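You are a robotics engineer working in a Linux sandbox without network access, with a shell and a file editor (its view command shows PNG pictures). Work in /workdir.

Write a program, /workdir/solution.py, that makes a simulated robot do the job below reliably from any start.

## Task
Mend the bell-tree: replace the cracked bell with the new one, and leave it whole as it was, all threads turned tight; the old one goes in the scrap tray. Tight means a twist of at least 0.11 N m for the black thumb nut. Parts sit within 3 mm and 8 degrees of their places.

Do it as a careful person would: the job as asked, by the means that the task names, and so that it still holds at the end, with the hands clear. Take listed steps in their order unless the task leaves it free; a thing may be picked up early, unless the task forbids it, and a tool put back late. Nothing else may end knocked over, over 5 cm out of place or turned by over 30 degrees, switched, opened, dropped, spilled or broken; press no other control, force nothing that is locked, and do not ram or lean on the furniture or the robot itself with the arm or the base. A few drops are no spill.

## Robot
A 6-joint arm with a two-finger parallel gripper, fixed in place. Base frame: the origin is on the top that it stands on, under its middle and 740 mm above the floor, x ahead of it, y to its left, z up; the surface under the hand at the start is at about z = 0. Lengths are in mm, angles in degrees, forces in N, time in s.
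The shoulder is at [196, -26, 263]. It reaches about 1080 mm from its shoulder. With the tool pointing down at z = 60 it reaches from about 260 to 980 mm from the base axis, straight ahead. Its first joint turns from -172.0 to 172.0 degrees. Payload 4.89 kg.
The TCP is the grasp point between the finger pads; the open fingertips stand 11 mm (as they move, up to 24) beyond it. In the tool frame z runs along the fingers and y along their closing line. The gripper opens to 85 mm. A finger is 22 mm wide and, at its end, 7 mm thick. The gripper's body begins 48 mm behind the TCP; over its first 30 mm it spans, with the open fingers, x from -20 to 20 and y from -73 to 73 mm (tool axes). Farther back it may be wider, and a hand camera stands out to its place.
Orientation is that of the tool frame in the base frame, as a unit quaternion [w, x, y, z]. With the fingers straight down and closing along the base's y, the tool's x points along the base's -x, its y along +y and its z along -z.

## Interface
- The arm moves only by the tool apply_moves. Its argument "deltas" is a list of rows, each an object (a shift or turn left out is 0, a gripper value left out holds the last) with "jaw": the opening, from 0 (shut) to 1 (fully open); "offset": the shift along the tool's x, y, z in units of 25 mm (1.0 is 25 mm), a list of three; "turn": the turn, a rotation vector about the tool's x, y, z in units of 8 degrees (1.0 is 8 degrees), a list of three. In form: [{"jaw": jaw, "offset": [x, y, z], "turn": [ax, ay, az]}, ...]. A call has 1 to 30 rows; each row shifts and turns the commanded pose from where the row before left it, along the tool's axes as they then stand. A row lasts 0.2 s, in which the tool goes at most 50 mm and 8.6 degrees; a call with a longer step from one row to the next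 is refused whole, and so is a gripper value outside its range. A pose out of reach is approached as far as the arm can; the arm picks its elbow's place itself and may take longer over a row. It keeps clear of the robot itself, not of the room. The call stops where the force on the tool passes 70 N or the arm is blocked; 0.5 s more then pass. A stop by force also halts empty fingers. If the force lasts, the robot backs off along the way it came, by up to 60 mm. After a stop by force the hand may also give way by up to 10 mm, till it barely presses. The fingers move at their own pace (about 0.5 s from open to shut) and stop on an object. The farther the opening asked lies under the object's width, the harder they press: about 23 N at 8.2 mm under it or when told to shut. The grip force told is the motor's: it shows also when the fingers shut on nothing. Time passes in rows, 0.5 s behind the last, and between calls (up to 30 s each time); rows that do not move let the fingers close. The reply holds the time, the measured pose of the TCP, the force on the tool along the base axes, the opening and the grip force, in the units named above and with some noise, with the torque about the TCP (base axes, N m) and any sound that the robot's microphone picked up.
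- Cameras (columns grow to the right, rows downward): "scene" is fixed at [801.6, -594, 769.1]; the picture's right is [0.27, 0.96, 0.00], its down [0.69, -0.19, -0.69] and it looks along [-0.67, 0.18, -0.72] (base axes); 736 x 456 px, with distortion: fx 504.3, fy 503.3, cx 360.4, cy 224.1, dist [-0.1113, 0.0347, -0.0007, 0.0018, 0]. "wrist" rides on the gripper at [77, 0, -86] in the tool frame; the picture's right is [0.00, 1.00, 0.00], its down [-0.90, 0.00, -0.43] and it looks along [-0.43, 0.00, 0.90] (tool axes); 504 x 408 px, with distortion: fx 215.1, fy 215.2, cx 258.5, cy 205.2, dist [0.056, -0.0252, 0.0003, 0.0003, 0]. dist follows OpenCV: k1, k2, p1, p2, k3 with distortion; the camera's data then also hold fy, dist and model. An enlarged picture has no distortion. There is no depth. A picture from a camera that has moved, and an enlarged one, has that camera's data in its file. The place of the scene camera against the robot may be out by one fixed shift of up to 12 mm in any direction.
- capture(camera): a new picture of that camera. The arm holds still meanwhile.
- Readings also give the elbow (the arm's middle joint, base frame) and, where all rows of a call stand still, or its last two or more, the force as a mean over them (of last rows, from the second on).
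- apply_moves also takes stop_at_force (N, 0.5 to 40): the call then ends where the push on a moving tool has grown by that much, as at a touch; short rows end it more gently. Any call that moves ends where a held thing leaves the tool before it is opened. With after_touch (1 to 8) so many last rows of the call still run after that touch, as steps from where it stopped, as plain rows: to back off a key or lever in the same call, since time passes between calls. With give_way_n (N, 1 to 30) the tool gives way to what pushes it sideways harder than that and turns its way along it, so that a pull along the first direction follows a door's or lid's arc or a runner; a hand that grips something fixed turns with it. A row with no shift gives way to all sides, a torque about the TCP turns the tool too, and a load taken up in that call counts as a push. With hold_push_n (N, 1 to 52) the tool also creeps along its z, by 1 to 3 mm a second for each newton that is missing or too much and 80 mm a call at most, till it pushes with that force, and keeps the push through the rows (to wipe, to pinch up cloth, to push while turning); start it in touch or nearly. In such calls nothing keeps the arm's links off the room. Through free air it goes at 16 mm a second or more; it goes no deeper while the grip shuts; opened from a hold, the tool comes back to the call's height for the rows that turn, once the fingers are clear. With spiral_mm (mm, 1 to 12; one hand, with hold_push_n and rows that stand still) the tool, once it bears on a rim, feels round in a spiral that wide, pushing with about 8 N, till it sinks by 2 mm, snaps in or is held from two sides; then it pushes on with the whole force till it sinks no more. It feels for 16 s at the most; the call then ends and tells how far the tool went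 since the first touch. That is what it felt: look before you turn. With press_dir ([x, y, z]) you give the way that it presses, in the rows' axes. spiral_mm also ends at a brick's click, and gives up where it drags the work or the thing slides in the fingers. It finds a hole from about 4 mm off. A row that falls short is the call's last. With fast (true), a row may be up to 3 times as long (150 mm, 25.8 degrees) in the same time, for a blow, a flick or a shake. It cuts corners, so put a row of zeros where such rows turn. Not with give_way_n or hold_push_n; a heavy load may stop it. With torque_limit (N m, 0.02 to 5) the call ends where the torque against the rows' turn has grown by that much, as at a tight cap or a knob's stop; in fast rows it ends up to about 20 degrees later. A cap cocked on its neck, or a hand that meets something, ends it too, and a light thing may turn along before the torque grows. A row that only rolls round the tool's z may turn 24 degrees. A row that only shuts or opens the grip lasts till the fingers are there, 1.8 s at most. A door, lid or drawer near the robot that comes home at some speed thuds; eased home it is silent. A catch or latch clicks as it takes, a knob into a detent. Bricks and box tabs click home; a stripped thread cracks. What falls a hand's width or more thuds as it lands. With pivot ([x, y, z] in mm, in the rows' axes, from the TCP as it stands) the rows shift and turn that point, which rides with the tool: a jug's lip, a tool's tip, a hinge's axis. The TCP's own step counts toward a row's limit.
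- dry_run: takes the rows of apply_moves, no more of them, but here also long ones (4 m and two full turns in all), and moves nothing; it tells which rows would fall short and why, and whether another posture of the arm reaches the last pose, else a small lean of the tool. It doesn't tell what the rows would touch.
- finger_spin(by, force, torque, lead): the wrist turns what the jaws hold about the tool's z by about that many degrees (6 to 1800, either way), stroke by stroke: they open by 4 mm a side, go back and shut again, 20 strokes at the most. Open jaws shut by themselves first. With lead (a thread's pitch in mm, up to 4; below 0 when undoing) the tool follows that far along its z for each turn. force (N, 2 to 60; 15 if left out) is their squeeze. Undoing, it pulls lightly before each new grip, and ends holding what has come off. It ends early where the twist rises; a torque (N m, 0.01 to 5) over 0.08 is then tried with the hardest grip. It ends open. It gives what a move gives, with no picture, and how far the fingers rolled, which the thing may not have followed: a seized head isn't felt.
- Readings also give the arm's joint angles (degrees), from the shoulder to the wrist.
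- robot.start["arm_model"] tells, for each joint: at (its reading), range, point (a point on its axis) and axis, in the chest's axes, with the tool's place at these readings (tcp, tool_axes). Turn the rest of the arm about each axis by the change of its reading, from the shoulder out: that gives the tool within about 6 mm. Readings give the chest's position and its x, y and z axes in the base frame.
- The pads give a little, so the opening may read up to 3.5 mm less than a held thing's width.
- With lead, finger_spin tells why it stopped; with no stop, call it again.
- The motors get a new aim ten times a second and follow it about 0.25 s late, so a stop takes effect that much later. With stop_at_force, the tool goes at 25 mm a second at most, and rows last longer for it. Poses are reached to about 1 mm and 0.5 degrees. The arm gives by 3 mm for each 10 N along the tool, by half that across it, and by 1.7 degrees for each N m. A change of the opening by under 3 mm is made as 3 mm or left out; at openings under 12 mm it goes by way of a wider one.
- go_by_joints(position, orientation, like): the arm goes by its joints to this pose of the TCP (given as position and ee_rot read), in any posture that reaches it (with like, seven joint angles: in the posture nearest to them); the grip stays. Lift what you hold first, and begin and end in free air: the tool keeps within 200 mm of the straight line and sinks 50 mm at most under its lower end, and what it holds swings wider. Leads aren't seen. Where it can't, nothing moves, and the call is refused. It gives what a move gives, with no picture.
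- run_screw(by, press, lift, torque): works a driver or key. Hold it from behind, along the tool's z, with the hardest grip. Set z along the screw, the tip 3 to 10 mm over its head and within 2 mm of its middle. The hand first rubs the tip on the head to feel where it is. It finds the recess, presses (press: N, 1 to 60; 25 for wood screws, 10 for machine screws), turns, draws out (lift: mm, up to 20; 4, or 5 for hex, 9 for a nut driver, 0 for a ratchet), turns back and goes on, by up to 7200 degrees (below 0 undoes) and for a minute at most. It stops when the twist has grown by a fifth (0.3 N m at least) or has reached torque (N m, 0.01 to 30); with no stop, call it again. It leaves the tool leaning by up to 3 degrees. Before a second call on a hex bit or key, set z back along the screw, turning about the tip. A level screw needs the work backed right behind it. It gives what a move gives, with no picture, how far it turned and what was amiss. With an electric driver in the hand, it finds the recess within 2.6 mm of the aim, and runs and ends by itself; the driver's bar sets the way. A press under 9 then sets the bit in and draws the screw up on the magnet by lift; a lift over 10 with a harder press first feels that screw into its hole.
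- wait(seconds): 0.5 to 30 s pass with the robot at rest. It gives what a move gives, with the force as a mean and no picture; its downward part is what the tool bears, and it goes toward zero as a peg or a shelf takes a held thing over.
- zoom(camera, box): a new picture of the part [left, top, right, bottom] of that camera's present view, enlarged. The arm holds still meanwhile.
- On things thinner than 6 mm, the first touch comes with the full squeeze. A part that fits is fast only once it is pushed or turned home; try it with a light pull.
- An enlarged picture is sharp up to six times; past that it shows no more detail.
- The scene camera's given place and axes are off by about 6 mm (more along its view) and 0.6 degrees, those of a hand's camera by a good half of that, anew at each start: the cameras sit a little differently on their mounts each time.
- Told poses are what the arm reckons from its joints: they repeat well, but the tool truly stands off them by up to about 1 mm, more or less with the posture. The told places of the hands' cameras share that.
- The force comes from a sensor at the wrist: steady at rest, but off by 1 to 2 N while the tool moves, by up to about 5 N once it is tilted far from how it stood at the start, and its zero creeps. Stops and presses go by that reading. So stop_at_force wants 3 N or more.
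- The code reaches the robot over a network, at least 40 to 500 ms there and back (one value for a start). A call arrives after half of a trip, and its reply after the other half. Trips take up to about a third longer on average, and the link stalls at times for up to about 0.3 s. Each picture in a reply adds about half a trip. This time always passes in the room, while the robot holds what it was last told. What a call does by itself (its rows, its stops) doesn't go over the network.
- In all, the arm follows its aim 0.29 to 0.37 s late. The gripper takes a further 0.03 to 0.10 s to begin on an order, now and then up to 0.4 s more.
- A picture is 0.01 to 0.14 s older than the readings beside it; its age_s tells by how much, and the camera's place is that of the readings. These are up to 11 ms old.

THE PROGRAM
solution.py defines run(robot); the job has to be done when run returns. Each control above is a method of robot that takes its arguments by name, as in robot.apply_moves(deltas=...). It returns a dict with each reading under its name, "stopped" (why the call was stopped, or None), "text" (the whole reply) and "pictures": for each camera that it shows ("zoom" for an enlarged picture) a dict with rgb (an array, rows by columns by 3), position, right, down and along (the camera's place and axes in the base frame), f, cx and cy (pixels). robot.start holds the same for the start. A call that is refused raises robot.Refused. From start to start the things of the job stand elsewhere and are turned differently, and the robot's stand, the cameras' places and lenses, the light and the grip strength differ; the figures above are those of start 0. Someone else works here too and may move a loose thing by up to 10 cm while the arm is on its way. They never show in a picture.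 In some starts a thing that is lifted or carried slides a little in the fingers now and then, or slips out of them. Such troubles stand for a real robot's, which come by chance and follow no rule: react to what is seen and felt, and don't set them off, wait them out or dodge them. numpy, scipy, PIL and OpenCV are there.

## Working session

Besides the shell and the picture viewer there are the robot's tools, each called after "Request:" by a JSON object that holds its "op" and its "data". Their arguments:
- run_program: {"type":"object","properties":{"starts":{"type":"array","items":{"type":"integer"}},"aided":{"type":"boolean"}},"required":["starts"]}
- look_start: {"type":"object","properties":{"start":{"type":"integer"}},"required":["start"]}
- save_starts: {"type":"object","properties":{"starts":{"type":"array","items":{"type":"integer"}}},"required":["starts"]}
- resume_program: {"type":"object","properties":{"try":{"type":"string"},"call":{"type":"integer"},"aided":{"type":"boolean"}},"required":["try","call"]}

Start 0 reads:
time: 0.0
position: [84.4, -596.7, 371.4]
ee_rot: [0.0, 0.0, 1.0, 0.0]
force: [0.0, 0.0, 0.0]
ft_torque: [0.0, 0.0, 0.0]
gripper_width: 85.2
grasp_force: 0.1
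joint angles: [-100.6, 12.9, 0.0, 86.4, 99.4, 90.0, -100.6]
elbow: [49.1, -94.9, 677.1]
chest position: [-0.0, -0.1, 263.2]
chest axes: [[1.0, 0.0, 0.0], [0.0, 1.0, 0.0], [0.0, 0.0, 1.0]]
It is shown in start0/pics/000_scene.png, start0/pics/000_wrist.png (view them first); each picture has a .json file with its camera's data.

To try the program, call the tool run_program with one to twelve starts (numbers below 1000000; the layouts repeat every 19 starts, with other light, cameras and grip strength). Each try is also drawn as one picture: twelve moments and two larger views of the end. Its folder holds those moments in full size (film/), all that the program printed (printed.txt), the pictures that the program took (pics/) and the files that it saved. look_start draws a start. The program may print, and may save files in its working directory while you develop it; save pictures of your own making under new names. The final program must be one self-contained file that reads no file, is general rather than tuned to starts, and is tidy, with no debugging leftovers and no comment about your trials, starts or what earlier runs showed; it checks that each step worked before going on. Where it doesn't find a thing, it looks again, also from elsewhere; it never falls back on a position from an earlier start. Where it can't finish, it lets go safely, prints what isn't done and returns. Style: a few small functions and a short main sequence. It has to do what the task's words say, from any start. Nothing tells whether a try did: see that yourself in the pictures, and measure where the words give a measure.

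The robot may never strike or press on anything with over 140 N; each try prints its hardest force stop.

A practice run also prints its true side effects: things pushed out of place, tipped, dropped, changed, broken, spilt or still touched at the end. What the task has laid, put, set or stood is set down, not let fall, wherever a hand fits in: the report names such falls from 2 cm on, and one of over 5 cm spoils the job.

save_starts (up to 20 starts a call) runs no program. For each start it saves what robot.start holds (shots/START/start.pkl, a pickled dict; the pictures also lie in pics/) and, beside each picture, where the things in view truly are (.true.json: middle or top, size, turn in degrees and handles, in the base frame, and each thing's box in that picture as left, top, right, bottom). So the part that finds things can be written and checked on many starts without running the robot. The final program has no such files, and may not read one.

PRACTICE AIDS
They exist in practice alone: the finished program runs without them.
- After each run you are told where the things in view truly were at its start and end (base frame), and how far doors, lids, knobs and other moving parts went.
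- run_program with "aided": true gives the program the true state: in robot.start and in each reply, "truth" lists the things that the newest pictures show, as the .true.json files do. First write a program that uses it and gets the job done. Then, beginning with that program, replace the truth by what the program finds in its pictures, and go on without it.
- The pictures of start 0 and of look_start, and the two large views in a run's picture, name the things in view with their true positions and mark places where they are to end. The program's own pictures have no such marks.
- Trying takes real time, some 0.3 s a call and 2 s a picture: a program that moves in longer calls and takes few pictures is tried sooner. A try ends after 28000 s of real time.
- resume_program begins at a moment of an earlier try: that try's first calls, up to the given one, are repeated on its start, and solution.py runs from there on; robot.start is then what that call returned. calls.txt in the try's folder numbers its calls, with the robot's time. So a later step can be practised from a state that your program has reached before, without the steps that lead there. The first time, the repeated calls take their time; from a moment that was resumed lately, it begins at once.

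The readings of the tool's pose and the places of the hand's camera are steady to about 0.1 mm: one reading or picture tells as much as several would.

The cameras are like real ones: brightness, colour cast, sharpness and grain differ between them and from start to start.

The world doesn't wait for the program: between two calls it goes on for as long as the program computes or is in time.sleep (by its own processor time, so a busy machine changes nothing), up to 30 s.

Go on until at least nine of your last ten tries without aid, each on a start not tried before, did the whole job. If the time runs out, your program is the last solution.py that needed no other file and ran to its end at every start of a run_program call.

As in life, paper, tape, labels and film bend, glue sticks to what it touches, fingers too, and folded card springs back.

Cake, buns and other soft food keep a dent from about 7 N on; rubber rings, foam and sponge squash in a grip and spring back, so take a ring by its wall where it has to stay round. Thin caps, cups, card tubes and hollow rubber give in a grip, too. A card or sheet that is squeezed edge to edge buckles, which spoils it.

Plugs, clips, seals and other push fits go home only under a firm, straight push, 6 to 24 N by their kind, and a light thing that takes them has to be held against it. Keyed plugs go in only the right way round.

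```bash
cd /workdir; ls -laR . | head -50; cat start0/pics/*.json; nproc; free -g; python3 -c "import cv2, scipy, numpy; print(cv2.__version__, scipy.__version__, numpy.__version__)"
```

```text
.:
total 16
drwxr-xr-x  4 agent agent 4096 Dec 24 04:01 .
drwxr-xr-x 22 root  root  4096 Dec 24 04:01 ..
drwxr-xr-x  2 agent agent 4096 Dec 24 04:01 pics
drwxr-xr-x  3 agent agent 4096 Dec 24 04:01 start0

./pics:
total 8
drwxr-xr-x 2 agent agent 4096 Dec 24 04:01 .
drwxr-xr-x 4 agent agent 4096 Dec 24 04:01 ..

./start0:
total 12
drwxr-xr-x 3 agent agent 4096 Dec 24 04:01 .
drwxr-xr-x 4 agent agent 4096 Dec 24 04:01 ..
drwxr-xr-x 2 agent agent 4096 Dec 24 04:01 pics

./start0/pics:
total 808
drwxr-xr-x 2 agent agent   4096 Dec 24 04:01 .
drwxr-xr-x 3 agent agent   4096 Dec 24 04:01 ..
-rw-r--r-- 1 agent agent    273 Jan  1  1970 000_scene.json
-rw-r--r-- 1 agent agent 518362 Jan  1  1970 000_scene.png
-rw-r--r-- 1 agent agent    267 Jan  1  1970 000_wrist.json
-rw-r--r-- 1 agent agent 287559 Jan  1  1970 000_wrist.png
{"position": [801.6, -594.0, 769.1], "right": [0.2658, 0.964, 0.0], "down": [0.6949, -0.1916, -0.6931], "along": [-0.6682, 0.1842, -0.7208], "f": 504.3, "cx": 360.4, "cy": 224.1, "fy": 503.3, "dist": [-0.1113, 0.0347, -0.0007, 0.0018, 0], "model": "radial", "age_s": 0.079}{"position": [7.0, -596.4, 457.9], "right": [-0.0001, 1.0, 0.0004], "down": [0.9023, -0.0001, 0.431], "along": [0.431, 0.0004, -0.9023], "f": 215.1, "cx": 258.5, "cy": 205.2, "fy": 215.2, "dist": [0.056, -0.0252, 0.0003, 0.0003, 0], "model": "radial", "age_s": 0.093}2
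               total        used        free      shared  buff/cache   available
Mem:               3           0           3           0           0           3
Swap:              0           0           0
4.12.0 1.16.1 2.3.5
```

View /workdir/start0/pics/000_scene.png

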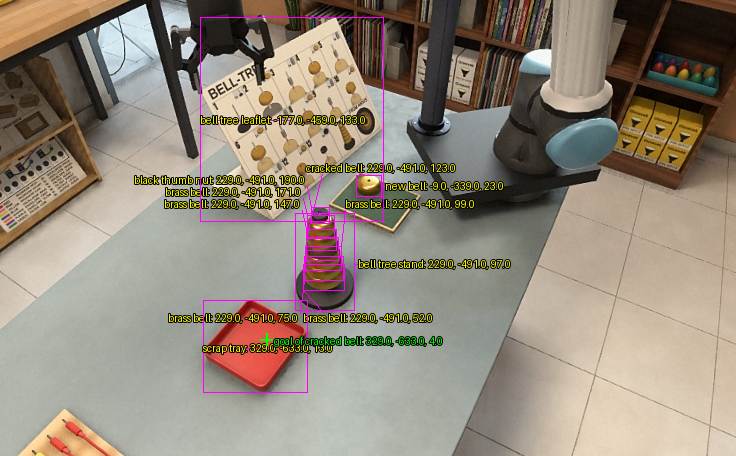

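View /workdir/start0/pics/000_wrist.png

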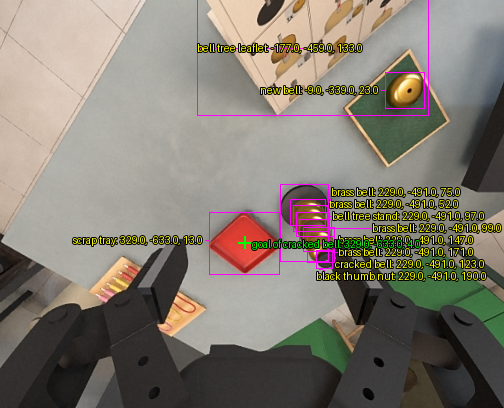

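Request:
{"op": "save_starts", "data": {"starts": [0,1,2,3,4,5,6,7,8,9,10,11,12,13,14,15,16,17,18]}}

```text
shots/0: start.pkl, pics/000_scene.true.json, pics/000_wrist.true.json
shots/1: start.pkl, pics/000_scene.true.json, pics/000_wrist.true.json
shots/2: start.pkl, pics/000_scene.true.json, pics/000_wrist.true.json
shots/3: start.pkl, pics/000_scene.true.json, pics/000_wrist.true.json
shots/4: start.pkl, pics/000_scene.true.json, pics/000_wrist.true.json
shots/5: start.pkl, pics/000_scene.true.json, pics/000_wrist.true.json
shots/6: start.pkl, pics/000_scene.true.json, pics/000_wrist.true.json
shots/7: start.pkl, pics/000_scene.true.json, pics/000_wrist.true.json
shots/8: start.pkl, pics/000_scene.true.json, pics/000_wrist.true.json
shots/9: start.pkl, pics/000_scene.true.json, pics/000_wrist.true.json
shots/10: start.pkl, pics/000_scene.true.json, pics/000_wrist.true.json
shots/11: start.pkl, pics/000_scene.true.json, pics/000_wrist.true.json
shots/12: start.pkl, pics/000_scene.true.json, pics/000_wrist.true.json
shots/13: start.pkl, pics/000_scene.true.json, pics/000_wrist.true.json
shots/14: start.pkl, pics/000_scene.true.json, pics/000_wrist.true.json
shots/15: start.pkl, pics/000_scene.true.json, pics/000_wrist.true.json
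shots/16: start.pkl, pics/000_scene.true.json, pics/000_wrist.true.json
shots/17: start.pkl, pics/000_scene.true.json, pics/000_wrist.true.json
shots/18: start.pkl, pics/000_scene.true.json, pics/000_wrist.true.json
```

```bash
cd /workdir; ls -R shots/0; cat shots/0/pics/000_scene.true.json; echo; python3 -c "
import pickle
s=pickle.load(open('shots/0/start.pkl','rb'))
for k,v in s.items():
    if k=='pictures':
        for c,p in v.items():
            print(c,{a:(b if a!='rgb' else b.shape) for a,b in p.items()})
    else: print(k,v)
"
```

```text
shots/0:
pics
start.pkl

shots/0/pics:
000_scene.json
000_scene.png
000_scene.true.json
000_wrist.json
000_wrist.png
000_wrist.true.json
{"time_s": 0.0, "things": [{"name": "bell tree stand", "centre": [229.0, -491.0, 97.0], "size": [110.0, 110.0, 195.0], "yaw": 146.0, "tilt": 0, "foot_top_z": [0.0, 195.0], "box": [295, 213, 354, 310]}, {"name": "brass bell", "centre": [229.0, -491.0, 52.0], "size": [76.0, 72.0, 22.0], "yaw": 146.0, "tilt": 0, "foot_top_z": [41.0, 63.0], "box": [303, 264, 344, 290]}, {"name": "brass bell", "centre": [229.0, -491.0, 75.0], "size": [70.0, 66.0, 22.0], "yaw": 146.0, "tilt": 0, "foot_top_z": [64.0, 86.0], "box": [304, 256, 343, 280]}, {"name": "brass bell", "centre": [229.0, -491.0, 99.0], "size": [64.0, 60.0, 22.0], "yaw": 146.0, "tilt": 0, "foot_top_z": [88.0, 110.0], "box": [305, 246, 341, 270]}, {"name": "new bell", "centre": [-9.0, -339.0, 23.0], "size": [57.0, 55.0, 22.0], "yaw": -120.0, "tilt": 0, "foot_top_z": [12.0, 34.0], "box": [356, 175, 381, 196]}, {"name": "brass bell", "centre": [229.0, -491.0, 147.0], "size": [52.0, 50.0, 22.0], "yaw": 146.0, "tilt": 0, "foot_top_z": [136.0, 158.0], "box": [306, 229, 336, 250]}, {"name": "brass bell", "centre": [229.0, -491.0, 171.0], "size": [47.0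, 45.0, 22.0], "yaw": 146.0, "tilt": 0, "foot_top_z": [160.0, 182.0], "box": [307, 215, 334, 238]}, {"name": "black thumb nut", "centre": [229.0, -491.0, 190.0], "size": [28.0, 28.0, 15.0], "yaw": 146.0, "tilt": 0, "foot_top_z": [182.0, 197.0], "box": [311, 207, 329, 223]}, {"name": "cracked bell", "centre": [229.0, -491.0, 123.0], "size": [57.0, 55.0, 22.0], "yaw": 146.0, "tilt": 0, "foot_top_z": [112.0, 134.0], "box": [306, 237, 338, 260]}, {"name": "scrap tray", "top": [329.0, -633.0, 4.0], "size": [124.0, 124.0], "yaw": 135.0}, {"name": "bell tree leaflet", "centre": [-177.0, -459.0, 133.0], "size": [420.0, 193.0, 265.0], "yaw": 129.0, "tilt": 0, "foot_top_z": [0.0, 265.0], "box": [200, 17, 383, 221]}, {"name": "scrap tray", "centre": [329.0, -633.0, 13.0], "size": [130.0, 130.0, 25.0], "yaw": 135.0, "tilt": 0, "foot_top_z": [0.0, 25.0], "box": [203, 300, 307, 392]}]}
stopped None
text time: 0.0
position: [84.4, -596.7, 371.4]
ee_rot: [0.0, 0.0, 1.0, 0.0]
force: [0.0, 0.0, 0.0]
ft_torque: [0.0, 0.0, 0.0]
gripper_width: 85.2
grasp_force: 0.1
joint angles: [-100.6, 12.9, 0.0, 86.4, 99.4, 90.0, -100.6]
elbow: [49.1, -94.9, 677.1]
chest position: [-0.0, -0.1, 263.2]
chest axes: [[1.0, 0.0, 0.0], [0.0, 1.0, 0.0], [0.0, 0.0, 1.0]]
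time 0.0
position [84.4, -596.7, 371.4]
ee_rot [0.0, 0.0, 1.0, 0.0]
force [0.0, 0.0, 0.0]
ft_torque [0.0, 0.0, 0.0]
gripper_width 85.2
grasp_force 0.1
joint angles [-100.6, 12.9, 0.0, 86.4, 99.4, 90.0, -100.6]
elbow [49.1, -94.9, 677.1]
chest position [-0.0, -0.1, 263.2]
chest axes [[1.0, 0.0, 0.0], [0.0, 1.0, 0.0], [0.0, 0.0, 1.0]]
scene {'position': array([ 801.6, -594. ,  769.1]), 'right': array([0.2658, 0.964 , 0.    ]), 'down': array([ 0.6949, -0.1916, -0.6931]), 'along': array([-0.6682,  0.1842, -0.7208]), 'f': 504.3, 'cx': 360.4, 'cy': 224.1, 'fy': 503.3, 'dist': array([-0.1113,  0.0347, -0.0007,  0.0018,  0.    ]), 'model': 'radial', 'age_s': 0.079, 'rgb': (456, 736, 3)}
wrist {'position': array([   7. , -596.4,  457.9]), 'right': array([-1.e-04,  1.e+00,  4.e-04]), 'down': array([ 9.023e-01, -1.000e-04,  4.310e-01]), 'along': array([ 4.310e-01,  4.000e-04, -9.023e-01]), 'f': 215.1, 'cx': 258.5, 'cy': 205.2, 'fy': 215.2, 'dist': array([ 0.056 , -0.0252,  0.0003,  0.0003,  0.    ]), 'model': 'radial', 'age_s': 0.093, 'rgb': (408, 504, 3)}
arm_model {'at': [-100.64, 12.93, 0.0, 86.43, 99.38, 89.99, -100.61], 'range': [[-170.0, 170.0], [-95.0, 112.0], [0.0, 0.0], [2.0, 164.0], [-66.0, 273.0], [-170.0, 170.0], [-175.0, 175.0]], 'point': [[60.0, 0.0, 0.0], [195.6, -25.5, 0.0], [195.6, -25.5, 0.0], [49.3, -94.7, 414.3], [-22.1, -474.9, 350.6], [102.7, -498.3, 350.6], [84.3, -596.6, 250.6]], 'axis': [[0.0, 0.0, 1.0], [0.9828, -0.1846, 0.0], [0.0, 0.0, 0.0], [0.9828, -0.1846, 0.0], [-0.9828, 0.1846, 0.0], [0.1846, 0.9828, -0.0004], [0.0001, -0.0004, -1.0]], 'slides': [False, False, False, False, False, False, False], 'tcp': [84.3, -596.7, 108.6], 'tool_axes': [[-1.0, 0.0005, -0.0001], [0.0005, 1.0, -0.0004], [0.0001, -0.0004, -1.0]]}
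```

```bash
cd /workdir; python3 -c "
import pickle,json
for i in range(19):
    s=pickle.load(open(f'shots/{i}/start.pkl','rb'))
    t=json.load(open(f'shots/{i}/pics/000_scene.true.json'))
    print(i,s['position'],s['ee_rot'],s['pictures']['scene']['position'],s['pictures']['scene']['f'],s['pictures']['wrist']['f'],s['pictures']['wrist']['position'], s['pictures']['wrist']['rgb'].shape,s['pictures']['scene']['rgb'].shape)
    tt=t if isinstance(t,list) else t.get('things',t)
    for o in tt: print('    ',{k:v for k,v in o.items() if k!='box'})
" | head -150
```

```text
0 [84.4, -596.7, 371.4] [0.0, 0.0, 1.0, 0.0] [ 801.6 -594.   769.1] 504.3 215.1 [   7.  -596.4  457.9] (408, 504, 3) (456, 736, 3)
     {'name': 'bell tree stand', 'centre': [229.0, -491.0, 97.0], 'size': [110.0, 110.0, 195.0], 'yaw': 146.0, 'tilt': 0, 'foot_top_z': [0.0, 195.0]}
     {'name': 'brass bell', 'centre': [229.0, -491.0, 52.0], 'size': [76.0, 72.0, 22.0], 'yaw': 146.0, 'tilt': 0, 'foot_top_z': [41.0, 63.0]}
     {'name': 'brass bell', 'centre': [229.0, -491.0, 75.0], 'size': [70.0, 66.0, 22.0], 'yaw': 146.0, 'tilt': 0, 'foot_top_z': [64.0, 86.0]}
     {'name': 'brass bell', 'centre': [229.0, -491.0, 99.0], 'size': [64.0, 60.0, 22.0], 'yaw': 146.0, 'tilt': 0, 'foot_top_z': [88.0, 110.0]}
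     {'name': 'new bell', 'centre': [-9.0, -339.0, 23.0], 'size': [57.0, 55.0, 22.0], 'yaw': -120.0, 'tilt': 0, 'foot_top_z': [12.0, 34.0]}
     {'name': 'brass bell', 'centre': [229.0, -491.0, 147.0], 'size': [52.0, 50.0, 22.0], 'yaw': 146.0, 'tilt': 0, 'foot_top_z': [136.0, 158.0]}
     {'name': 'brass bell', 'centre': [229.0, -491.0, 171.0], 'size': [47.0, 45.0, 22.0], 'yaw': 146.0, 'tilt': 0, 'foot_top_z': [160.0, 182.0]}
     {'name': 'black thumb nut', 'centre': [229.0, -491.0, 190.0], 'size': [28.0, 28.0, 15.0], 'yaw': 146.0, 'tilt': 0, 'foot_top_z': [182.0, 197.0]}
     {'name': 'cracked bell', 'centre': [229.0, -491.0, 123.0], 'size': [57.0, 55.0, 22.0], 'yaw': 146.0, 'tilt': 0, 'foot_top_z': [112.0, 134.0]}
     {'name': 'scrap tray', 'top': [329.0, -633.0, 4.0], 'size': [124.0, 124.0], 'yaw': 135.0}
     {'name': 'bell tree leaflet', 'centre': [-177.0, -459.0, 133.0], 'size': [420.0, 193.0, 265.0], 'yaw': 129.0, 'tilt': 0, 'foot_top_z': [0.0, 265.0]}
     {'name': 'scrap tray', 'centre': [329.0, -633.0, 13.0], 'size': [130.0, 130.0, 25.0], 'yaw': 135.0, 'tilt': 0, 'foot_top_z': [0.0, 25.0]}
1 [105.9, -440.8, 358.8] [0.0, 0.001, 1.0, 0.0] [1246.  -533.5  880. ] 560.5 215.1 [  29.7 -440.9  445.3] (408, 504, 3) (456, 736, 3)
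     {'name': 'bell tree stand', 'centre': [268.0, -478.0, 97.0], 'size': [110.0, 110.0, 195.0], 'yaw': -162.0, 'tilt': 0, 'foot_top_z': [0.0, 195.0]}
     {'name': 'brass bell', 'centre': [268.0, -478.0, 52.0], 'size': [76.0, 72.0, 22.0], 'yaw': -162.0, 'tilt': 0, 'foot_top_z': [41.0, 63.0]}
     {'name': 'brass bell', 'centre': [268.0, -478.0, 75.0], 'size': [70.0, 66.0, 22.0], 'yaw': -162.0, 'tilt': 0, 'foot_top_z': [64.0, 86.0]}
     {'name': 'brass bell', 'centre': [268.0, -478.0, 99.0], 'size': [64.0, 60.0, 22.0], 'yaw': -162.0, 'tilt': 0, 'foot_top_z': [88.0, 110.0]}
     {'name': 'new bell', 'centre': [28.0, -455.0, 20.0], 'size': [57.0, 55.0, 22.0], 'yaw': -170.0, 'tilt': 20, 'foot_top_z': [-4.0, 44.0]}
     {'name': 'brass bell', 'centre': [268.0, -478.0, 147.0], 'size': [52.0, 50.0, 22.0], 'yaw': -162.0, 'tilt': 0, 'foot_top_z': [136.0, 158.0]}
     {'name': 'brass bell', 'centre': [268.0, -478.0, 171.0], 'size': [47.0, 45.0, 22.0], 'yaw': -162.0, 'tilt': 0, 'foot_top_z': [160.0, 182.0]}
     {'name': 'black thumb nut', 'centre': [268.0, -478.0, 190.0], 'size': [28.0, 28.0, 15.0], 'yaw': -162.0, 'tilt': 0, 'foot_top_z': [182.0, 197.0]}
     {'name': 'cracked bell', 'centre': [268.0, -478.0, 123.0], 'size': [57.0, 55.0, 22.0], 'yaw': -162.0, 'tilt': 0, 'foot_top_z': [112.0, 134.0]}
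     {'name': 'scrap tray', 'top': [360.0, -667.0, 4.0], 'size': [124.0, 124.0], 'yaw': 131.0}
     {'name': 'felted board', 'centre': [74.0, -378.0, 6.0], 'size': [130.0, 160.0, 12.0], 'yaw': 135.0, 'tilt': 0, 'foot_top_z': [0.0, 12.0]}
     {'name': 'bell tree leaflet', 'centre': [-159.0, -505.0, 133.0], 'size': [420.0, 193.0, 265.0], 'yaw': 132.0, 'tilt': 0, 'foot_top_z': [0.0, 265.0]}
2 [512.5, -291.9, 357.5] [0.0, 0.0, 1.0, 0.0] [1050.1   39.5  793.9] 467.0 215.1 [ 436.2 -291.8  444.1] (408, 504, 3) (456, 736, 3)
     {'name': 'bell tree stand', 'centre': [492.0, -267.0, 97.0], 'size': [110.0, 110.0, 195.0], 'yaw': 121.0, 'tilt': 0, 'foot_top_z': [0.0, 195.0]}
     {'name': 'brass bell', 'centre': [492.0, -267.0, 52.0], 'size': [76.0, 72.0, 22.0], 'yaw': 121.0, 'tilt': 0, 'foot_top_z': [41.0, 63.0]}
     {'name': 'brass bell', 'centre': [492.0, -267.0, 75.0], 'size': [70.0, 66.0, 22.0], 'yaw': 121.0, 'tilt': 0, 'foot_top_z': [64.0, 86.0]}
     {'name': 'brass bell', 'centre': [492.0, -267.0, 99.0], 'size': [64.0, 60.0, 22.0], 'yaw': 121.0, 'tilt': 0, 'foot_top_z': [88.0, 110.0]}
     {'name': 'new bell', 'centre': [248.0, -254.0, 20.0], 'size': [57.0, 55.0, 22.0], 'yaw': -89.0, 'tilt': 20, 'foot_top_z': [-1.0, 41.0]}
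     {'name': 'brass bell', 'centre': [492.0, -267.0, 147.0], 'size': [52.0, 50.0, 22.0], 'yaw': 121.0, 'tilt': 0, 'foot_top_z': [136.0, 158.0]}
     {'name': 'brass bell', 'centre': [492.0, -267.0, 171.0], 'size': [47.0, 45.0, 22.0], 'yaw': 121.0, 'tilt': 0, 'foot_top_z': [160.0, 182.0]}
     {'name': 'black thumb nut', 'centre': [492.0, -267.0, 190.0], 'size': [28.0, 28.0, 15.0], 'yaw': 121.0, 'tilt': 0, 'foot_top_z': [182.0, 197.0]}
     {'name': 'cracked bell', 'centre': [492.0, -267.0, 123.0], 'size': [57.0, 55.0, 22.0], 'yaw': 121.0, 'tilt': 0, 'foot_top_z': [112.0, 134.0]}
     {'name': 'scrap tray', 'top': [722.0, -209.0, 4.0], 'size': [124.0, 124.0], 'yaw': -175.0}
     {'name': 'felted board', 'centre': [315.0, -211.0, 6.0], 'size': [130.0, 160.0, 12.0], 'yaw': -171.0, 'tilt': 0, 'foot_top_z': [0.0, 12.0]}
     {'name': 'scrap tray', 'centre': [722.0, -209.0, 13.0], 'size': [130.0, 130.0, 25.0], 'yaw': -175.0, 'tilt': 0, 'foot_top_z': [0.0, 25.0]}
     {'name': 'bell tree leaflet', 'centre': [237.0, -482.0, 133.0], 'size': [420.0, 193.0, 265.0], 'yaw': 175.0, 'tilt': 0, 'foot_top_z': [0.0, 265.0]}
3 [522.2, -248.8, 425.4] [0.0, 0.0, 1.0, -0.001] [1033.5 -317.5 1209.2] 560.5 215.1 [ 446.1 -248.9  511.7] (408, 504, 3) (456, 736, 3)
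     {'name': 'bell tree stand', 'centre': [329.0, -450.0, 97.0], 'size': [110.0, 110.0, 195.0], 'yaw': 130.0, 'tilt': 0, 'foot_top_z': [0.0, 195.0]}
     {'name': 'brass bell', 'centre': [329.0, -450.0, 52.0], 'size': [76.0, 72.0, 22.0], 'yaw': 130.0, 'tilt': 0, 'foot_top_z': [41.0, 63.0]}
     {'name': 'brass bell', 'centre': [329.0, -450.0, 75.0], 'size': [70.0, 66.0, 22.0], 'yaw': 130.0, 'tilt': 0, 'foot_top_z': [64.0, 86.0]}
     {'name': 'brass bell', 'centre': [329.0, -450.0, 99.0], 'size': [64.0, 60.0, 22.0], 'yaw': 130.0, 'tilt': 0, 'foot_top_z': [88.0, 110.0]}
     {'name': 'new bell', 'centre': [43.0, -346.0, 23.0], 'size': [57.0, 55.0, 22.0], 'yaw': -14.0, 'tilt': 0, 'foot_top_z': [12.0, 34.0]}
     {'name': 'brass bell', 'centre': [329.0, -450.0, 147.0], 'size': [52.0, 50.0, 22.0], 'yaw': 130.0, 'tilt': 0, 'foot_top_z': [136.0, 158.0]}
     {'name': 'brass bell', 'centre': [329.0, -450.0, 171.0], 'size': [47.0, 45.0, 22.0], 'yaw': 130.0, 'tilt': 0, 'foot_top_z': [160.0, 182.0]}
     {'name': 'black thumb nut', 'centre': [329.0, -450.0, 190.0], 'size': [28.0, 28.0, 15.0], 'yaw': 130.0, 'tilt': 0, 'foot_top_z': [182.0, 197.0]}
     {'name': 'cracked bell', 'centre': [329.0, -450.0, 123.0], 'size': [57.0, 55.0, 22.0], 'yaw': 130.0, 'tilt': 0, 'foot_top_z': [112.0, 134.0]}
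     {'name': 'scrap tray', 'top': [389.0, -626.0, 4.0], 'size': [124.0, 124.0], 'yaw': 127.0}
4 [295.5, -401.1, 395.5] [0.0, 0.0, 1.0, 0.0] [ 890.6 -770.6  667. ] 469.8 215.1 [ 218.4 -401.   481.8] (408, 504, 3) (456, 736, 3)
     {'name': 'bell tree stand', 'centre': [312.0, -435.0, 97.0], 'size': [110.0, 110.0, 195.0], 'yaw': -166.0, 'tilt': 0, 'foot_top_z': [0.0, 195.0]}
     {'name': 'brass bell', 'centre': [312.0, -435.0, 52.0], 'size': [76.0, 72.0, 22.0], 'yaw': -166.0, 'tilt': 0, 'foot_top_z': [41.0, 63.0]}
     {'name': 'brass bell', 'centre': [312.0, -435.0, 75.0], 'size': [70.0, 66.0, 22.0], 'yaw': -166.0, 'tilt': 0, 'foot_top_z': [64.0, 86.0]}
     {'name': 'brass bell', 'centre': [312.0, -435.0, 99.0], 'size': [64.0, 60.0, 22.0], 'yaw': -166.0, 'tilt': 0, 'foot_top_z': [88.0, 110.0]}
     {'name': 'new bell', 'centre': [181.0, -284.0, 19.0], 'size': [57.0, 55.0, 22.0], 'yaw': 171.0, 'tilt': 19, 'foot_top_z': [-4.0, 42.0]}
     {'name': 'brass bell', 'centre': [312.0, -435.0, 147.0], 'size': [52.0, 50.0, 22.0], 'yaw': -166.0, 'tilt': 0, 'foot_top_z': [136.0, 158.0]}
     {'name': 'brass bell', 'centre': [312.0, -435.0, 171.0], 'size': [47.0, 45.0, 22.0], 'yaw': -166.0, 'tilt': 0, 'foot_top_z': [160.0, 182.0]}
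     {'name': 'black thumb nut', 'centre': [312.0, -435.0, 190.0], 'size': [28.0, 28.0, 15.0], 'yaw': -166.0, 'tilt': 0, 'foot_top_z': [182.0, 197.0]}
     {'name': 'cracked bell', 'centre': [312.0, -435.0, 123.0], 'size': [57.0, 55.0, 22.0], 'yaw': -166.0, 'tilt': 0, 'foot_top_z': [112.0, 134.0]}
     {'name': 'scrap tray', 'top': [407.0, -642.0, 4.0], 'size': [124.0, 124.0], 'yaw': 126.0}
     {'name': 'felted board', 'centre': [110.0, -341.0, 6.0], 'size': [130.0, 160.0, 12.0], 'yaw': 138.0, 'tilt': 0, 'foot_top_z': [0.0, 12.0]}
5 [224.4, -514.0, 415.6] [0.001, 0.0, 1.0, -0.002] [1202.1 -641.6  959. ] 560.5 215.1 [ 147.3 -514.2  501.8] (408, 504, 3) (456, 736, 3)
     {'name': 'bell tree stand', 'centre': [266.0, -456.0, 97.0], 'size': [110.0, 110.0, 195.0], 'yaw': 132.0, 'tilt': 0, 'foot_top_z': [0.0, 195.0]}
     {'name': 'brass bell', 'centre': [266.0, -456.0, 52.0], 'size': [76.0, 72.0, 22.0], 'yaw': 132.0, 'tilt': 0, 'foot_top_z': [41.0, 63.0]}
     {'name': 'brass bell', 'centre': [266.0, -456.0, 75.0], 'size': [70.0, 66.0, 22.0], 'yaw': 132.0, 'tilt': 0, 'foot_top_z': [64.0, 86.0]}
     {'name': 'brass bell', 'centre': [266.0, -456.0, 99.0], 'size': [64.0, 60.0, 22.0], 'yaw': 132.0, 'tilt': 0, 'foot_top_z': [88.0, 110.0]}
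     {'name': 'new bell', 'centre': [0.0, -435.0, 19.0], 'size': [57.0, 55.0, 22.0], 'yaw': 24.0, 'tilt': 17, 'foot_top_z': [-3.0, 40.0]}
     {'name': 'brass bell', 'centre': [266.0, -456.0, 147.0], 'size': [52.0, 50.0, 22.0], 'yaw': 132.0, 'tilt': 0, 'foot_top_z': [136.0, 158.0]}
     {'name': 'brass bell', 'centre': [266.0, -456.0, 171.0], 'size': [47.0, 45.0, 22.0], 'yaw': 132.0, 'tilt': 0, 'foot_top_z': [160.0, 182.0]}
     {'name': 'black thumb nut', 'centre': [266.0, -456.0, 190.0], 'size': [28.0, 28.0, 15.0], 'yaw': 132.0, 'tilt': 0, 'foot_top_z': [182.0, 197.0]}
     {'name': 'cracked bell', 'centre': [266.0, -456.0, 123.0], 'size': [57.0, 55.0, 22.0], 'yaw': 132.0, 'tilt': 0, 'foot_top_z': [112.0, 134.0]}
     {'name': 'scrap tray', 'top': [372.0, -679.0, 4.0], 'size': [124.0, 124.0], 'yaw': 127.0}
6 [554.3, -229.3, 441.3] [0.0, 0.0, 1.0, 0.0] [438.3 296.2 731. ] 560.5 215.1 [ 477.8 -229.9  527.6] (408, 504, 3) (456, 736, 3)
     {'name': 'bell tree stand', 'centre': [304.0, -493.0, 97.0], 'size': [110.0, 110.0, 195.0], 'yaw': 134.0, 'tilt': 0, 'foot_top_z': [0.0, 195.0]}
     {'name': 'brass bell', 'centre': [304.0, -493.0, 52.0], 'size': [76.0, 72.0, 22.0], 'yaw': 134.0, 'tilt': 0, 'foot_top_z': [41.0, 63.0]}
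     {'name': 'brass bell', 'centre': [304.0, -493.0, 75.0], 'size': [70.0, 66.0, 22.0], 'yaw': 134.0, 'tilt': 0, 'foot_top_z': [64.0, 86.0]}
     {'name': 'brass bell', 'centre': [304.0, -493.0, 99.0], 'size': [64.0, 60.0, 22.0], 'yaw': 134.0, 'tilt': 0, 'foot_top_z': [88.0, 110.0]}
     {'name': 'new bell', 'centre': [125.0, -329.0, 23.0], 'size': [57.0, 55.0, 22.0], 'yaw': 122.0, 'tilt': 0, 'foot_top_z': [12.0, 34.0]}
     {'name': 'brass bell', 'centre': [304.0, -493.0, 147.0], 'size': [52.0, 50.0, 22.0], 'yaw': 134.0, 'tilt': 0, 'foot_top_z': [136.0, 158.0]}
     {'name': 'brass bell', 'centre': [304.0, -493.0, 171.0], 'size': [47.0, 45.0, 22.0], 'yaw': 134.0, 'tilt': 0, 'foot_top_z': [160.0, 182.0]}
     {'name': 'black thumb nut', 'centre': [304.0, -493.0, 190.0], 'size': [28.0, 28.0, 15.0], 'yaw': 134.0, 'tilt': 0, 'foot_top_z': [182.0, 197.0]}
     {'name': 'cracked bell', 'centre': [304.0, -493.0, 123.0], 'size': [57.0, 55.0, 22.0], 'yaw': 134.0, 'tilt': 0, 'foot_top_z': [112.0, 134.0]}
     {'name': 'scrap tray', 'top': [364.0, -668.0, 4.0], 'size': [124.0, 124.0], 'yaw': 135.0}
7 [516.0, -316.5, 415.5] [0.0, 0.0, 1.0, 0.0] [1293.6  -98.8  338.6] 458.4 215.1 [ 438.8 -315.9  502. ] (408, 504, 3) (456, 736, 3)
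     {'name': 'bell tree stand', 'centre': [582.0, -298.0, 97.0], 'size': [110.0, 110.0, 195.0], 'yaw': 168.0, 'tilt': 0, 'foot_top_z': [0.0, 195.0]}
     {'name': 'brass bell', 'centre': [582.0, -298.0, 52.0], 'size': [76.0, 72.0, 22.0], 'yaw': 168.0, 'tilt': 0, 'foot_top_z': [41.0, 63.0]}
     {'name': 'brass bell', 'centre': [582.0, -298.0, 75.0], 'size': [70.0, 66.0, 22.0], 'yaw': 168.0, 'tilt': 0, 'foot_top_z': [64.0, 86.0]}
     {'name': 'brass bell', 'centre': [582.0, -298.0, 99.0], 'size': [64.0, 60.0, 22.0], 'yaw': 168.0, 'tilt': 0, 'foot_top_z': [88.0, 110.0]}
     {'name': 'new bell', 'centre': [261.0, -190.0, 23.0], 'size': [57.0, 55.0, 22.0], 'yaw': 123.0, 'tilt': 0, 'foot_top_z': [12.0, 34.0]}
     {'name': 'brass bell', 'centre': [582.0, -298.0, 147.0], 'size': [52.0, 50.0, 22.0], 'yaw': 168.0, 'tilt': 0, 'foot_top_z': [136.0, 158.0]}
     {'name': 'brass bell', 'centre': [582.0, -298.0, 171.0], 'size': [47.0, 45.0, 22.0], 'yaw': 168.0, 'tilt': 0, 'foot_top_z': [160.0, 182.0]}
     {'name': 'black thumb nut', 'centre': [582.0, -298.0, 190.0], 'size': [28.0, 28.0, 15.0], 'yaw': 168.0, 'tilt': 0, 'foot_top_z': [182.0, 197.0]}
     {'name': 'cracked bell', 'centre': [582.0, -298.0, 123.0], 'size': [57.0, 55.0, 22.0], 'yaw': 168.0, 'tilt': 0, 'foot_top_z': [112.0, 134.0]}
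     {'name': 'scrap tray', 'top': [734.0, -213.0, 4.0], 'size': [124.0, 124.0], 'yaw': -176.0}
8 [329.3, -453.9, 453.0] [0.0, 0.0, 1.0, 0.0] [ 896.2 -476.9  745. ] 537.7 215.1 [ 252.  -454.   539.3] (408, 504, 3) (456, 736, 3)
     {'name': 'bell tree stand', 'centre': [219.0, -521.0, 97.0], 'size': [110.0, 110.0, 195.0], 'yaw': 115.0, 'tilt': 0, 'foot_top_z': [0.0, 195.0]}
     {'name': 'brass bell', 'centre': [219.0, -521.0, 52.0], 'size': [76.0, 72.0, 22.0], 'yaw': 115.0, 'tilt': 0, 'foot_top_z': [41.0, 63.0]}
     {'name': 'brass bell', 'centre': [219.0, -521.0, 75.0], 'size': [70.0, 66.0, 22.0], 'yaw': 115.0, 'tilt': 0, 'foot_top_z': [64.0, 86.0]}
     {'name': 'brass bell', 'centre': [219.0, -521.0, 99.0], 'size': [64.0, 60.0, 22.0], 'yaw': 115.0, 'tilt': 0, 'foot_top_z': [88.0, 110.0]}
     {'name': 'new bell', 'centre': [-20.0, -309.0, 18.0], 'size': [57.0, 55.0, 22.0], 'yaw': -31.0, 'tilt': 16, 'foot_top_z': [-1.0, 38.0]}
     {'name': 'brass bell', 'centre': [219.0, -521.0, 147.0], 'size': [52.0, 50.0, 22.0], 'yaw': 115.0, 'tilt': 0, 'foot_top_z': [136.0, 158.0]}
     {'name': 'brass bell', 'centre': [219.0, -521.0, 171.0], 'size': [47.0, 45.0, 22.0], 'yaw': 115.0, 'tilt': 0, 'foot_top_z': [160.0, 182.0]}
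     {'name': 'black thumb nut', 'centre': [219.0, -521.0, 190.0], 'size': [28.0, 28.0, 15.0], 'yaw': 115.0, 'tilt': 0, 'foot_top_z': [182.0, 197.0]}
     {'name': 'cracked bell', 'centre': [219.0, -521.0, 123.0], 'size': [57.0, 55.0, 22.0], 'yaw': 115.0, 'tilt': 0, 'foot_top_z': [112.0, 134.0]}
     {'name': 'scrap tray', 'top': [364.0, -598.0, 4.0], 'size': [124.0, 124.0], 'yaw': 135.0}
9 [384.3, -318.8, 390.7] [0.0, 0.0, 1.0, 0.0] [1236.6  424.4  937.3] 560.5 215.1 [ 307.4 -318.8  477.3] (408, 504, 3) (456, 736, 3)
     {'name': 'bell tree stand', 'centre': [577.0, -248.0, 97.0], 'size': [110.0, 110.0, 195.0], 'yaw': -179.0, 'tilt': 0, 'foot_top_z': [0.0, 195.0]}
     {'name': 'brass bell', 'centre': [577.0, -248.0, 52.0], 'size': [76.0, 72.0, 22.0], 'yaw': -179.0, 'tilt': 0, 'foot_top_z': [41.0, 63.0]}
     {'name': 'brass bell', 'centre': [577.0, -248.0, 75.0], 'size': [70.0, 66.0, 22.0], 'yaw': -179.0, 'tilt': 0, 'foot_top_z': [64.0, 86.0]}
     {'name': 'brass bell', 'centre': [577.0, -248.0, 99.0], 'size': [64.0, 60.0, 22.0], 'yaw': -179.0, 'tilt': 0, 'foot_top_z': [88.0, 110.0]}
     {'name': 'new bell', 'centre': [373.0, -267.0, 19.0], 'size': [57.0, 55.0, 22.0], 'yaw': -169.0, 'tilt': 17, 'foot_top_z': [-3.0, 41.0]}
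     {'name': 'brass bell', 'centre': [577.0, -248.0, 147.0], 'size': [52.0, 50.0, 22.0], 'yaw': -179.0, 'tilt': 0, 'foot_top_z': [136.0, 158.0]}
     {'name': 'brass bell', 'centre': [577.0, -248.0, 171.0], 'size': [47.0, 45.0, 22.0], 'yaw': -179.0, 'tilt': 0, 'foot_top_z': [160.0, 182.0]}
     {'name': 'black thumb nut', 'centre': [577.0, -248.0, 190.0], 'size': [28.0, 28.0, 15.0], 'yaw': -179.0, 'tilt': 0, 'foot_top_z': [182.0, 197.0]}
     {'name': 'cracked bell', 'centre': [577.0, -248.0, 123.0], 'size': [57.0, 55.0, 22.0], 'yaw': -179.0, 'tilt': 0, 'foot_top_z': [112.0, 134.0]}
     {'name': 'scrap tray', 'top': [730.0, -215.0, 4.0], 'size': [124.0, 124.0], 'yaw': 180.0}
     {'name': 'bell tree leaflet', 'centre': [233.0, -444.0, 133.0], 'size': [420.0, 193.0, 265.0], 'yaw': -178.0, 'tilt': 0, 'foot_top_z': [0.0, 265.0]}
     {'name': 'felted board', 'centre': [306.0, -207.0, 6.0], 'size': [130.0, 160.0, 12.0], 'yaw': -175.0, 'tilt': 0, 'foot_top_z': [0.0, 12.0]}
10 [451.6, -231.2, 379.8] [-0.001, 0.001, 1.0, -0.001] [1109.5  500.3 1546.5] 560.5 215.1 [ 375.2 -230.6  466.4] (408, 504, 3) (456, 736, 3)
     {'name': 'bell tree stand', 'centre': [542.0, -252.0, 97.0], 'size': [110.0, 110.0, 195.0], 'yaw': -167.0, 'tilt': 0, 'foot_top_z': [0.0, 195.0]}
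     {'name': 'brass bell', 'centre': [542.0, -252.0, 52.0], 'size': [76.0, 72.0, 22.0], 'yaw': -167.0, 'tilt': 0, 'foot_top_z': [41.0, 63.0]}
     {'name': 'brass bell', 'centre': [542.0, -252.0, 75.0], 'size': [70.0, 66.0, 22.0], 'yaw': -167.0, 'tilt': 0, 'foot_top_z': [64.0, 86.0]}
     {'name': 'brass bell', 'centre': [542.0, -252.0, 99.0], 'size': [64.0, 60.0, 22.0], 'yaw': -167.0, 'tilt': 0, 'foot_top_z': [88.0, 110.0]}
     {'name': 'new bell', 'centre': [266.0, -250.0, 23.0], 'size': [57.0, 55.0, 22.0], 'yaw': 143.0, 'tilt': 0, 'foot_top_z': [12.0, 34.0]}
     {'name': 'brass bell', 'centre': [542.0, -252.0, 147.0], 'size': [52.0, 50.0, 22.0], 'yaw': -167.0, 'tilt': 0, 'foot_top_z': [136.0, 158.0]}
     {'name': 'brass bell', 'centre': [542.0, -252.0, 171.0], 'size': [47.0, 45.0, 22.0], 'yaw': -167.0, 'tilt': 0, 'foot_top_z': [160.0, 182.0]}
     {'name': 'black thumb nut', 'centre': [542.0, -252.0, 190.0], 'size': [28.0, 28.0, 15.0], 'yaw': -167.0, 'tilt': 0, 'foot_top_z': [182.0, 197.0]}
     {'name': 'cracked bell', 'centre': [542.0, -252.0, 123.0], 'size': [57.0, 55.0, 22.0], 'yaw': -167.0, 'tilt': 0, 'foot_top_z': [112.0, 134.0]}
     {'name': 'scrap tray', 'top': [718.0, -217.0, 4.0], 'size': [124.0, 124.0], 'yaw': 177.0}
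     {'name': 'felted board', 'centre': [302.0, -210.0, 6.0], 'size': [130.0, 160.0, 12.0], 'yaw': -177.0, 'tilt': 0, 'foot_top_z': [0.0, 12.0]}
     {'name': 'bell tree leaflet', 'centre': [175.0, -422.0, 133.0], 'size': [420.0, 193.0, 265.0], 'yaw': -177.0, 'tilt': 0, 'foot_top_z': [0.0, 265.0]}
11 [357.6, -363.4, 359.9] [0.0, 0.001, 1.0, 0.0] [-213.8  164.4  720. ] 560.5 215.1 [ 280.5 -363.6  446.5] (408, 504, 3) (456, 736, 3)
     {'name': 'bell tree stand', 'centre': [551.0, -286.0, 97.0], 'size': [110.0, 110.0, 195.0], 'yaw': 159.0, 'tilt': 0, 'foot_top_z': [0.0, 195.0]}
     {'name': 'brass bell', 'centre': [551.0, -286.0, 52.0], 'size': [76.0, 72.0, 22.0], 'yaw': 159.0, 'tilt': 0, 'foot_top_z': [41.0, 63.0]}
     {'name': 'brass bell', 'centre': [551.0, -286.0, 75.0], 'size': [70.0, 66.0, 22.0], 'yaw': 159.0, 'tilt': 0, 'foot_top_z': [64.0, 86.0]}
     {'name': 'brass bell', 'centre': [551.0, -286.0, 99.0], 'size': [64.0, 60.0, 22.0], 'yaw': 159.0, 'tilt': 0, 'foot_top_z': [88.0, 110.0]}
     {'name': 'new bell', 'centre': [381.0, -129.0, 23.0], 'size': [57.0, 55.0, 22.0], 'yaw': -165.0, 'tilt': 0, 'foot_top_z': [12.0, 34.0]}
     {'name': 'brass bell', 'centre': [551.0, -286.0, 147.0], 'size': [52.0, 50.0, 22.0], 'yaw': 159.0, 'tilt': 0, 'foot_top_z': [136.0, 158.0]}
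     {'name': 'brass bell', 'centre': [551.0, -286.0, 171.0], 'size': [47.0, 45.0, 22.0], 'yaw': 159.0, 'tilt': 0, 'foot_top_z': [160.0, 182.0]}
     {'name': 'black thumb nut', 'centre': [551.0, -286.0, 190.0], 'size': [28.0, 28.0, 15.0], 'yaw': 159.0, 'tilt': 0, 'foot_top_z': [182.0, 197.0]}
     {'name': 'cracked bell', 'centre': [551.0, -286.0, 123.0], 'size': [57.0, 55.0, 22.0], 'yaw': 159.0, 'tilt': 0, 'foot_top_z': [112.0, 134.0]}
     {'name': 'scrap tray', 'top': [731.0, -215.0, 4.0], 'size': [124.0, 124.0], 'yaw': 171.0}
     {'name': 'bell tree leaflet', 'centre': [234.0, -474.0, 133.0], 'size': [420.0, 193.0, 265.0], 'yaw': -168.0, 'tilt': 0, 'foot_top_z': [0.0, 265.0]}
     {'name': 'felted board', 'centre': [324.0, -175.0, 6.0], 'size': [130.0, 160.0, 12.0], 'yaw': 176.0, 'tilt': 0, 'foot_top_z': [0.0, 12.0]}
12 [515.0, -221.0, 458.6] [0.0, 0.0, 1.0, 0.0] [ 1540.3 -1036.   1034.6] 560.5 215.1 [ 439.  -220.7  545. ] (408, 504, 3) (456, 736, 3)
     {'name': 'bell tree stand', 'centre': [268.0, -460.0, 97.0], 'size': [110.0, 110.0, 195.0], 'yaw': 79.0, 'tilt': 0, 'foot_top_z': [0.0, 195.0]}
     {'name': 'brass bell', 'centre': [268.0, -460.0, 52.0], 'size': [76.0, 72.0, 22.0], 'yaw': 79.0, 'tilt': 0, 'foot_top_z': [41.0, 63.0]}
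     {'name': 'brass bell', 'centre': [268.0, -460.0, 75.0], 'size': [70.0, 66.0, 22.0], 'yaw': 79.0, 'tilt': 0, 'foot_top_z': [64.0, 86.0]}Exception ignored on flushing sys.stdout:
BrokenPipeError: [Errno 32] Broken pipe
```

```bash
cd /workdir; python3 -c "
import pickle,json
import numpy as np
for i in range(19):
    s=pickle.load(open(f'shots/{i}/start.pkl','rb'))
    t=json.load(open(f'shots/{i}/pics/000_scene.true.json'))['things']+json.load(open(f'shots/{i}/pics/000_wrist.true.json'))['things']
    d={}
    for o in t:
        if 'centre' in o or o['name'] not in d: d[o['name']]=o
    def f(n):
        o=d.get(n)
        if not o: return '-'
        return str([int(x) for x in o.get('centre',o.get('top'))])+' y%d'%o['yaw']+(' t%d'%o['tilt'] if o.get('tilt') else '')
    print(i,'stand',f('bell tree stand'),'cr',d['cracked bell']['centre'][2],'new',f('new bell'),'board',f('felted board'),'tray',f('scrap tray'),'leaf',f('bell tree leaflet'), set(d)-{'bell tree stand','cracked bell','new bell','felted board','scrap tray','bell tree leaflet','brass bell','black thumb nut'})
from PIL import Image
for cam,nc in (('scene',3),('wrist',4)):
    ims=[pickle.load(open(f'shots/{i}/start.pkl','rb'))['pictures'][cam]['rgb'] for i in range(19)]
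    h,w,_=ims[0].shape
    per=nc*3
    for k in range(0,19,per):
        M=np.zeros((h*3,w*nc,3),np.uint8)
        for j,im in enumerate(ims[k:k+per]):
            M[(j//nc)*h:(j//nc+1)*h,(j%nc)*w:(j%nc+1)*w]=im
        Image.fromarray(M).save(f'pics/m_{cam}_{k}.png')
"; ls pics
```

```text
0 stand [229, -491, 97] y146 cr 123.0 new [-9, -339, 23] y-120 board - tray [329, -633, 13] y135 leaf [-177, -459, 133] y129 set()
1 stand [268, -478, 97] y-162 cr 123.0 new [28, -455, 20] y-170 t20 board [74, -378, 6] y135 tray [360, -667, 4] y131 leaf [-159, -505, 133] y132 set()
2 stand [492, -267, 97] y121 cr 123.0 new [248, -254, 20] y-89 t20 board [315, -211, 6] y-171 tray [722, -209, 13] y-175 leaf [237, -482, 133] y175 set()
3 stand [329, -450, 97] y130 cr 123.0 new [43, -346, 23] y-14 board - tray [389, -626, 4] y127 leaf - set()
4 stand [312, -435, 97] y-166 cr 123.0 new [181, -284, 19] y171 t19 board [110, -341, 6] y138 tray [407, -642, 4] y126 leaf - set()
5 stand [266, -456, 97] y132 cr 123.0 new [0, -435, 19] y24 t17 board - tray [372, -679, 4] y127 leaf - set()
6 stand [304, -493, 97] y134 cr 123.0 new [125, -329, 23] y122 board - tray [364, -668, 4] y135 leaf - set()
7 stand [582, -298, 97] y168 cr 123.0 new [261, -190, 23] y123 board - tray [734, -213, 4] y-176 leaf - set()
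8 stand [219, -521, 97] y115 cr 123.0 new [-20, -309, 18] y-31 t16 board - tray [364, -598, 4] y135 leaf - set()
9 stand [577, -248, 97] y-179 cr 123.0 new [373, -267, 19] y-169 t17 board [306, -207, 6] y-175 tray [730, -215, 4] y180 leaf [233, -444, 133] y-178 set()
10 stand [542, -252, 97] y-167 cr 123.0 new [266, -250, 23] y143 board [302, -210, 6] y-177 tray [718, -217, 4] y177 leaf [175, -422, 133] y-177 set()
11 stand [551, -286, 97] y159 cr 123.0 new [381, -129, 23] y-165 board [324, -175, 6] y176 tray [731, -215, 4] y171 leaf [234, -474, 133] y-168 set()
12 stand [268, -460, 97] y79 cr 123.0 new [16, -377, 23] y-47 board - tray [356, -664, 4] y150 leaf - set()
13 stand [554, -292, 97] y-158 cr 123.0 new [391, -142, 20] y-127 t19 board - tray [729, -208, 4] y168 leaf - set()
14 stand [201, -412, 97] y164 cr 123.0 new [22, -313, 23] y116 board - tray [331, -629, 4] y134 leaf - set()
15 stand [204, -560, 97] y108 cr 123.0 new [-13, -363, 23] y108 t3 board - tray [377, -672, 4] y122 leaf - set()
16 stand [568, -239, 97] y-136 cr 123.0 new [299, -243, 23] y91 board - tray [736, -212, 4] y177 leaf [251, -443, 133] y-170 set()
17 stand [227, -450, 97] y160 cr 123.0 new [72, -392, 19] y-91 t17 board - tray [354, -592, 4] y137 leaf - set()
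18 stand [199, -550, 97] y110 cr 123.0 new [145, -335, 23] y-177 board - tray [364, -668, 4] y135 leaf - set()
m_scene_0.png
m_scene_18.png
m_scene_9.png
m_wrist_0.png
m_wrist_12.png
```

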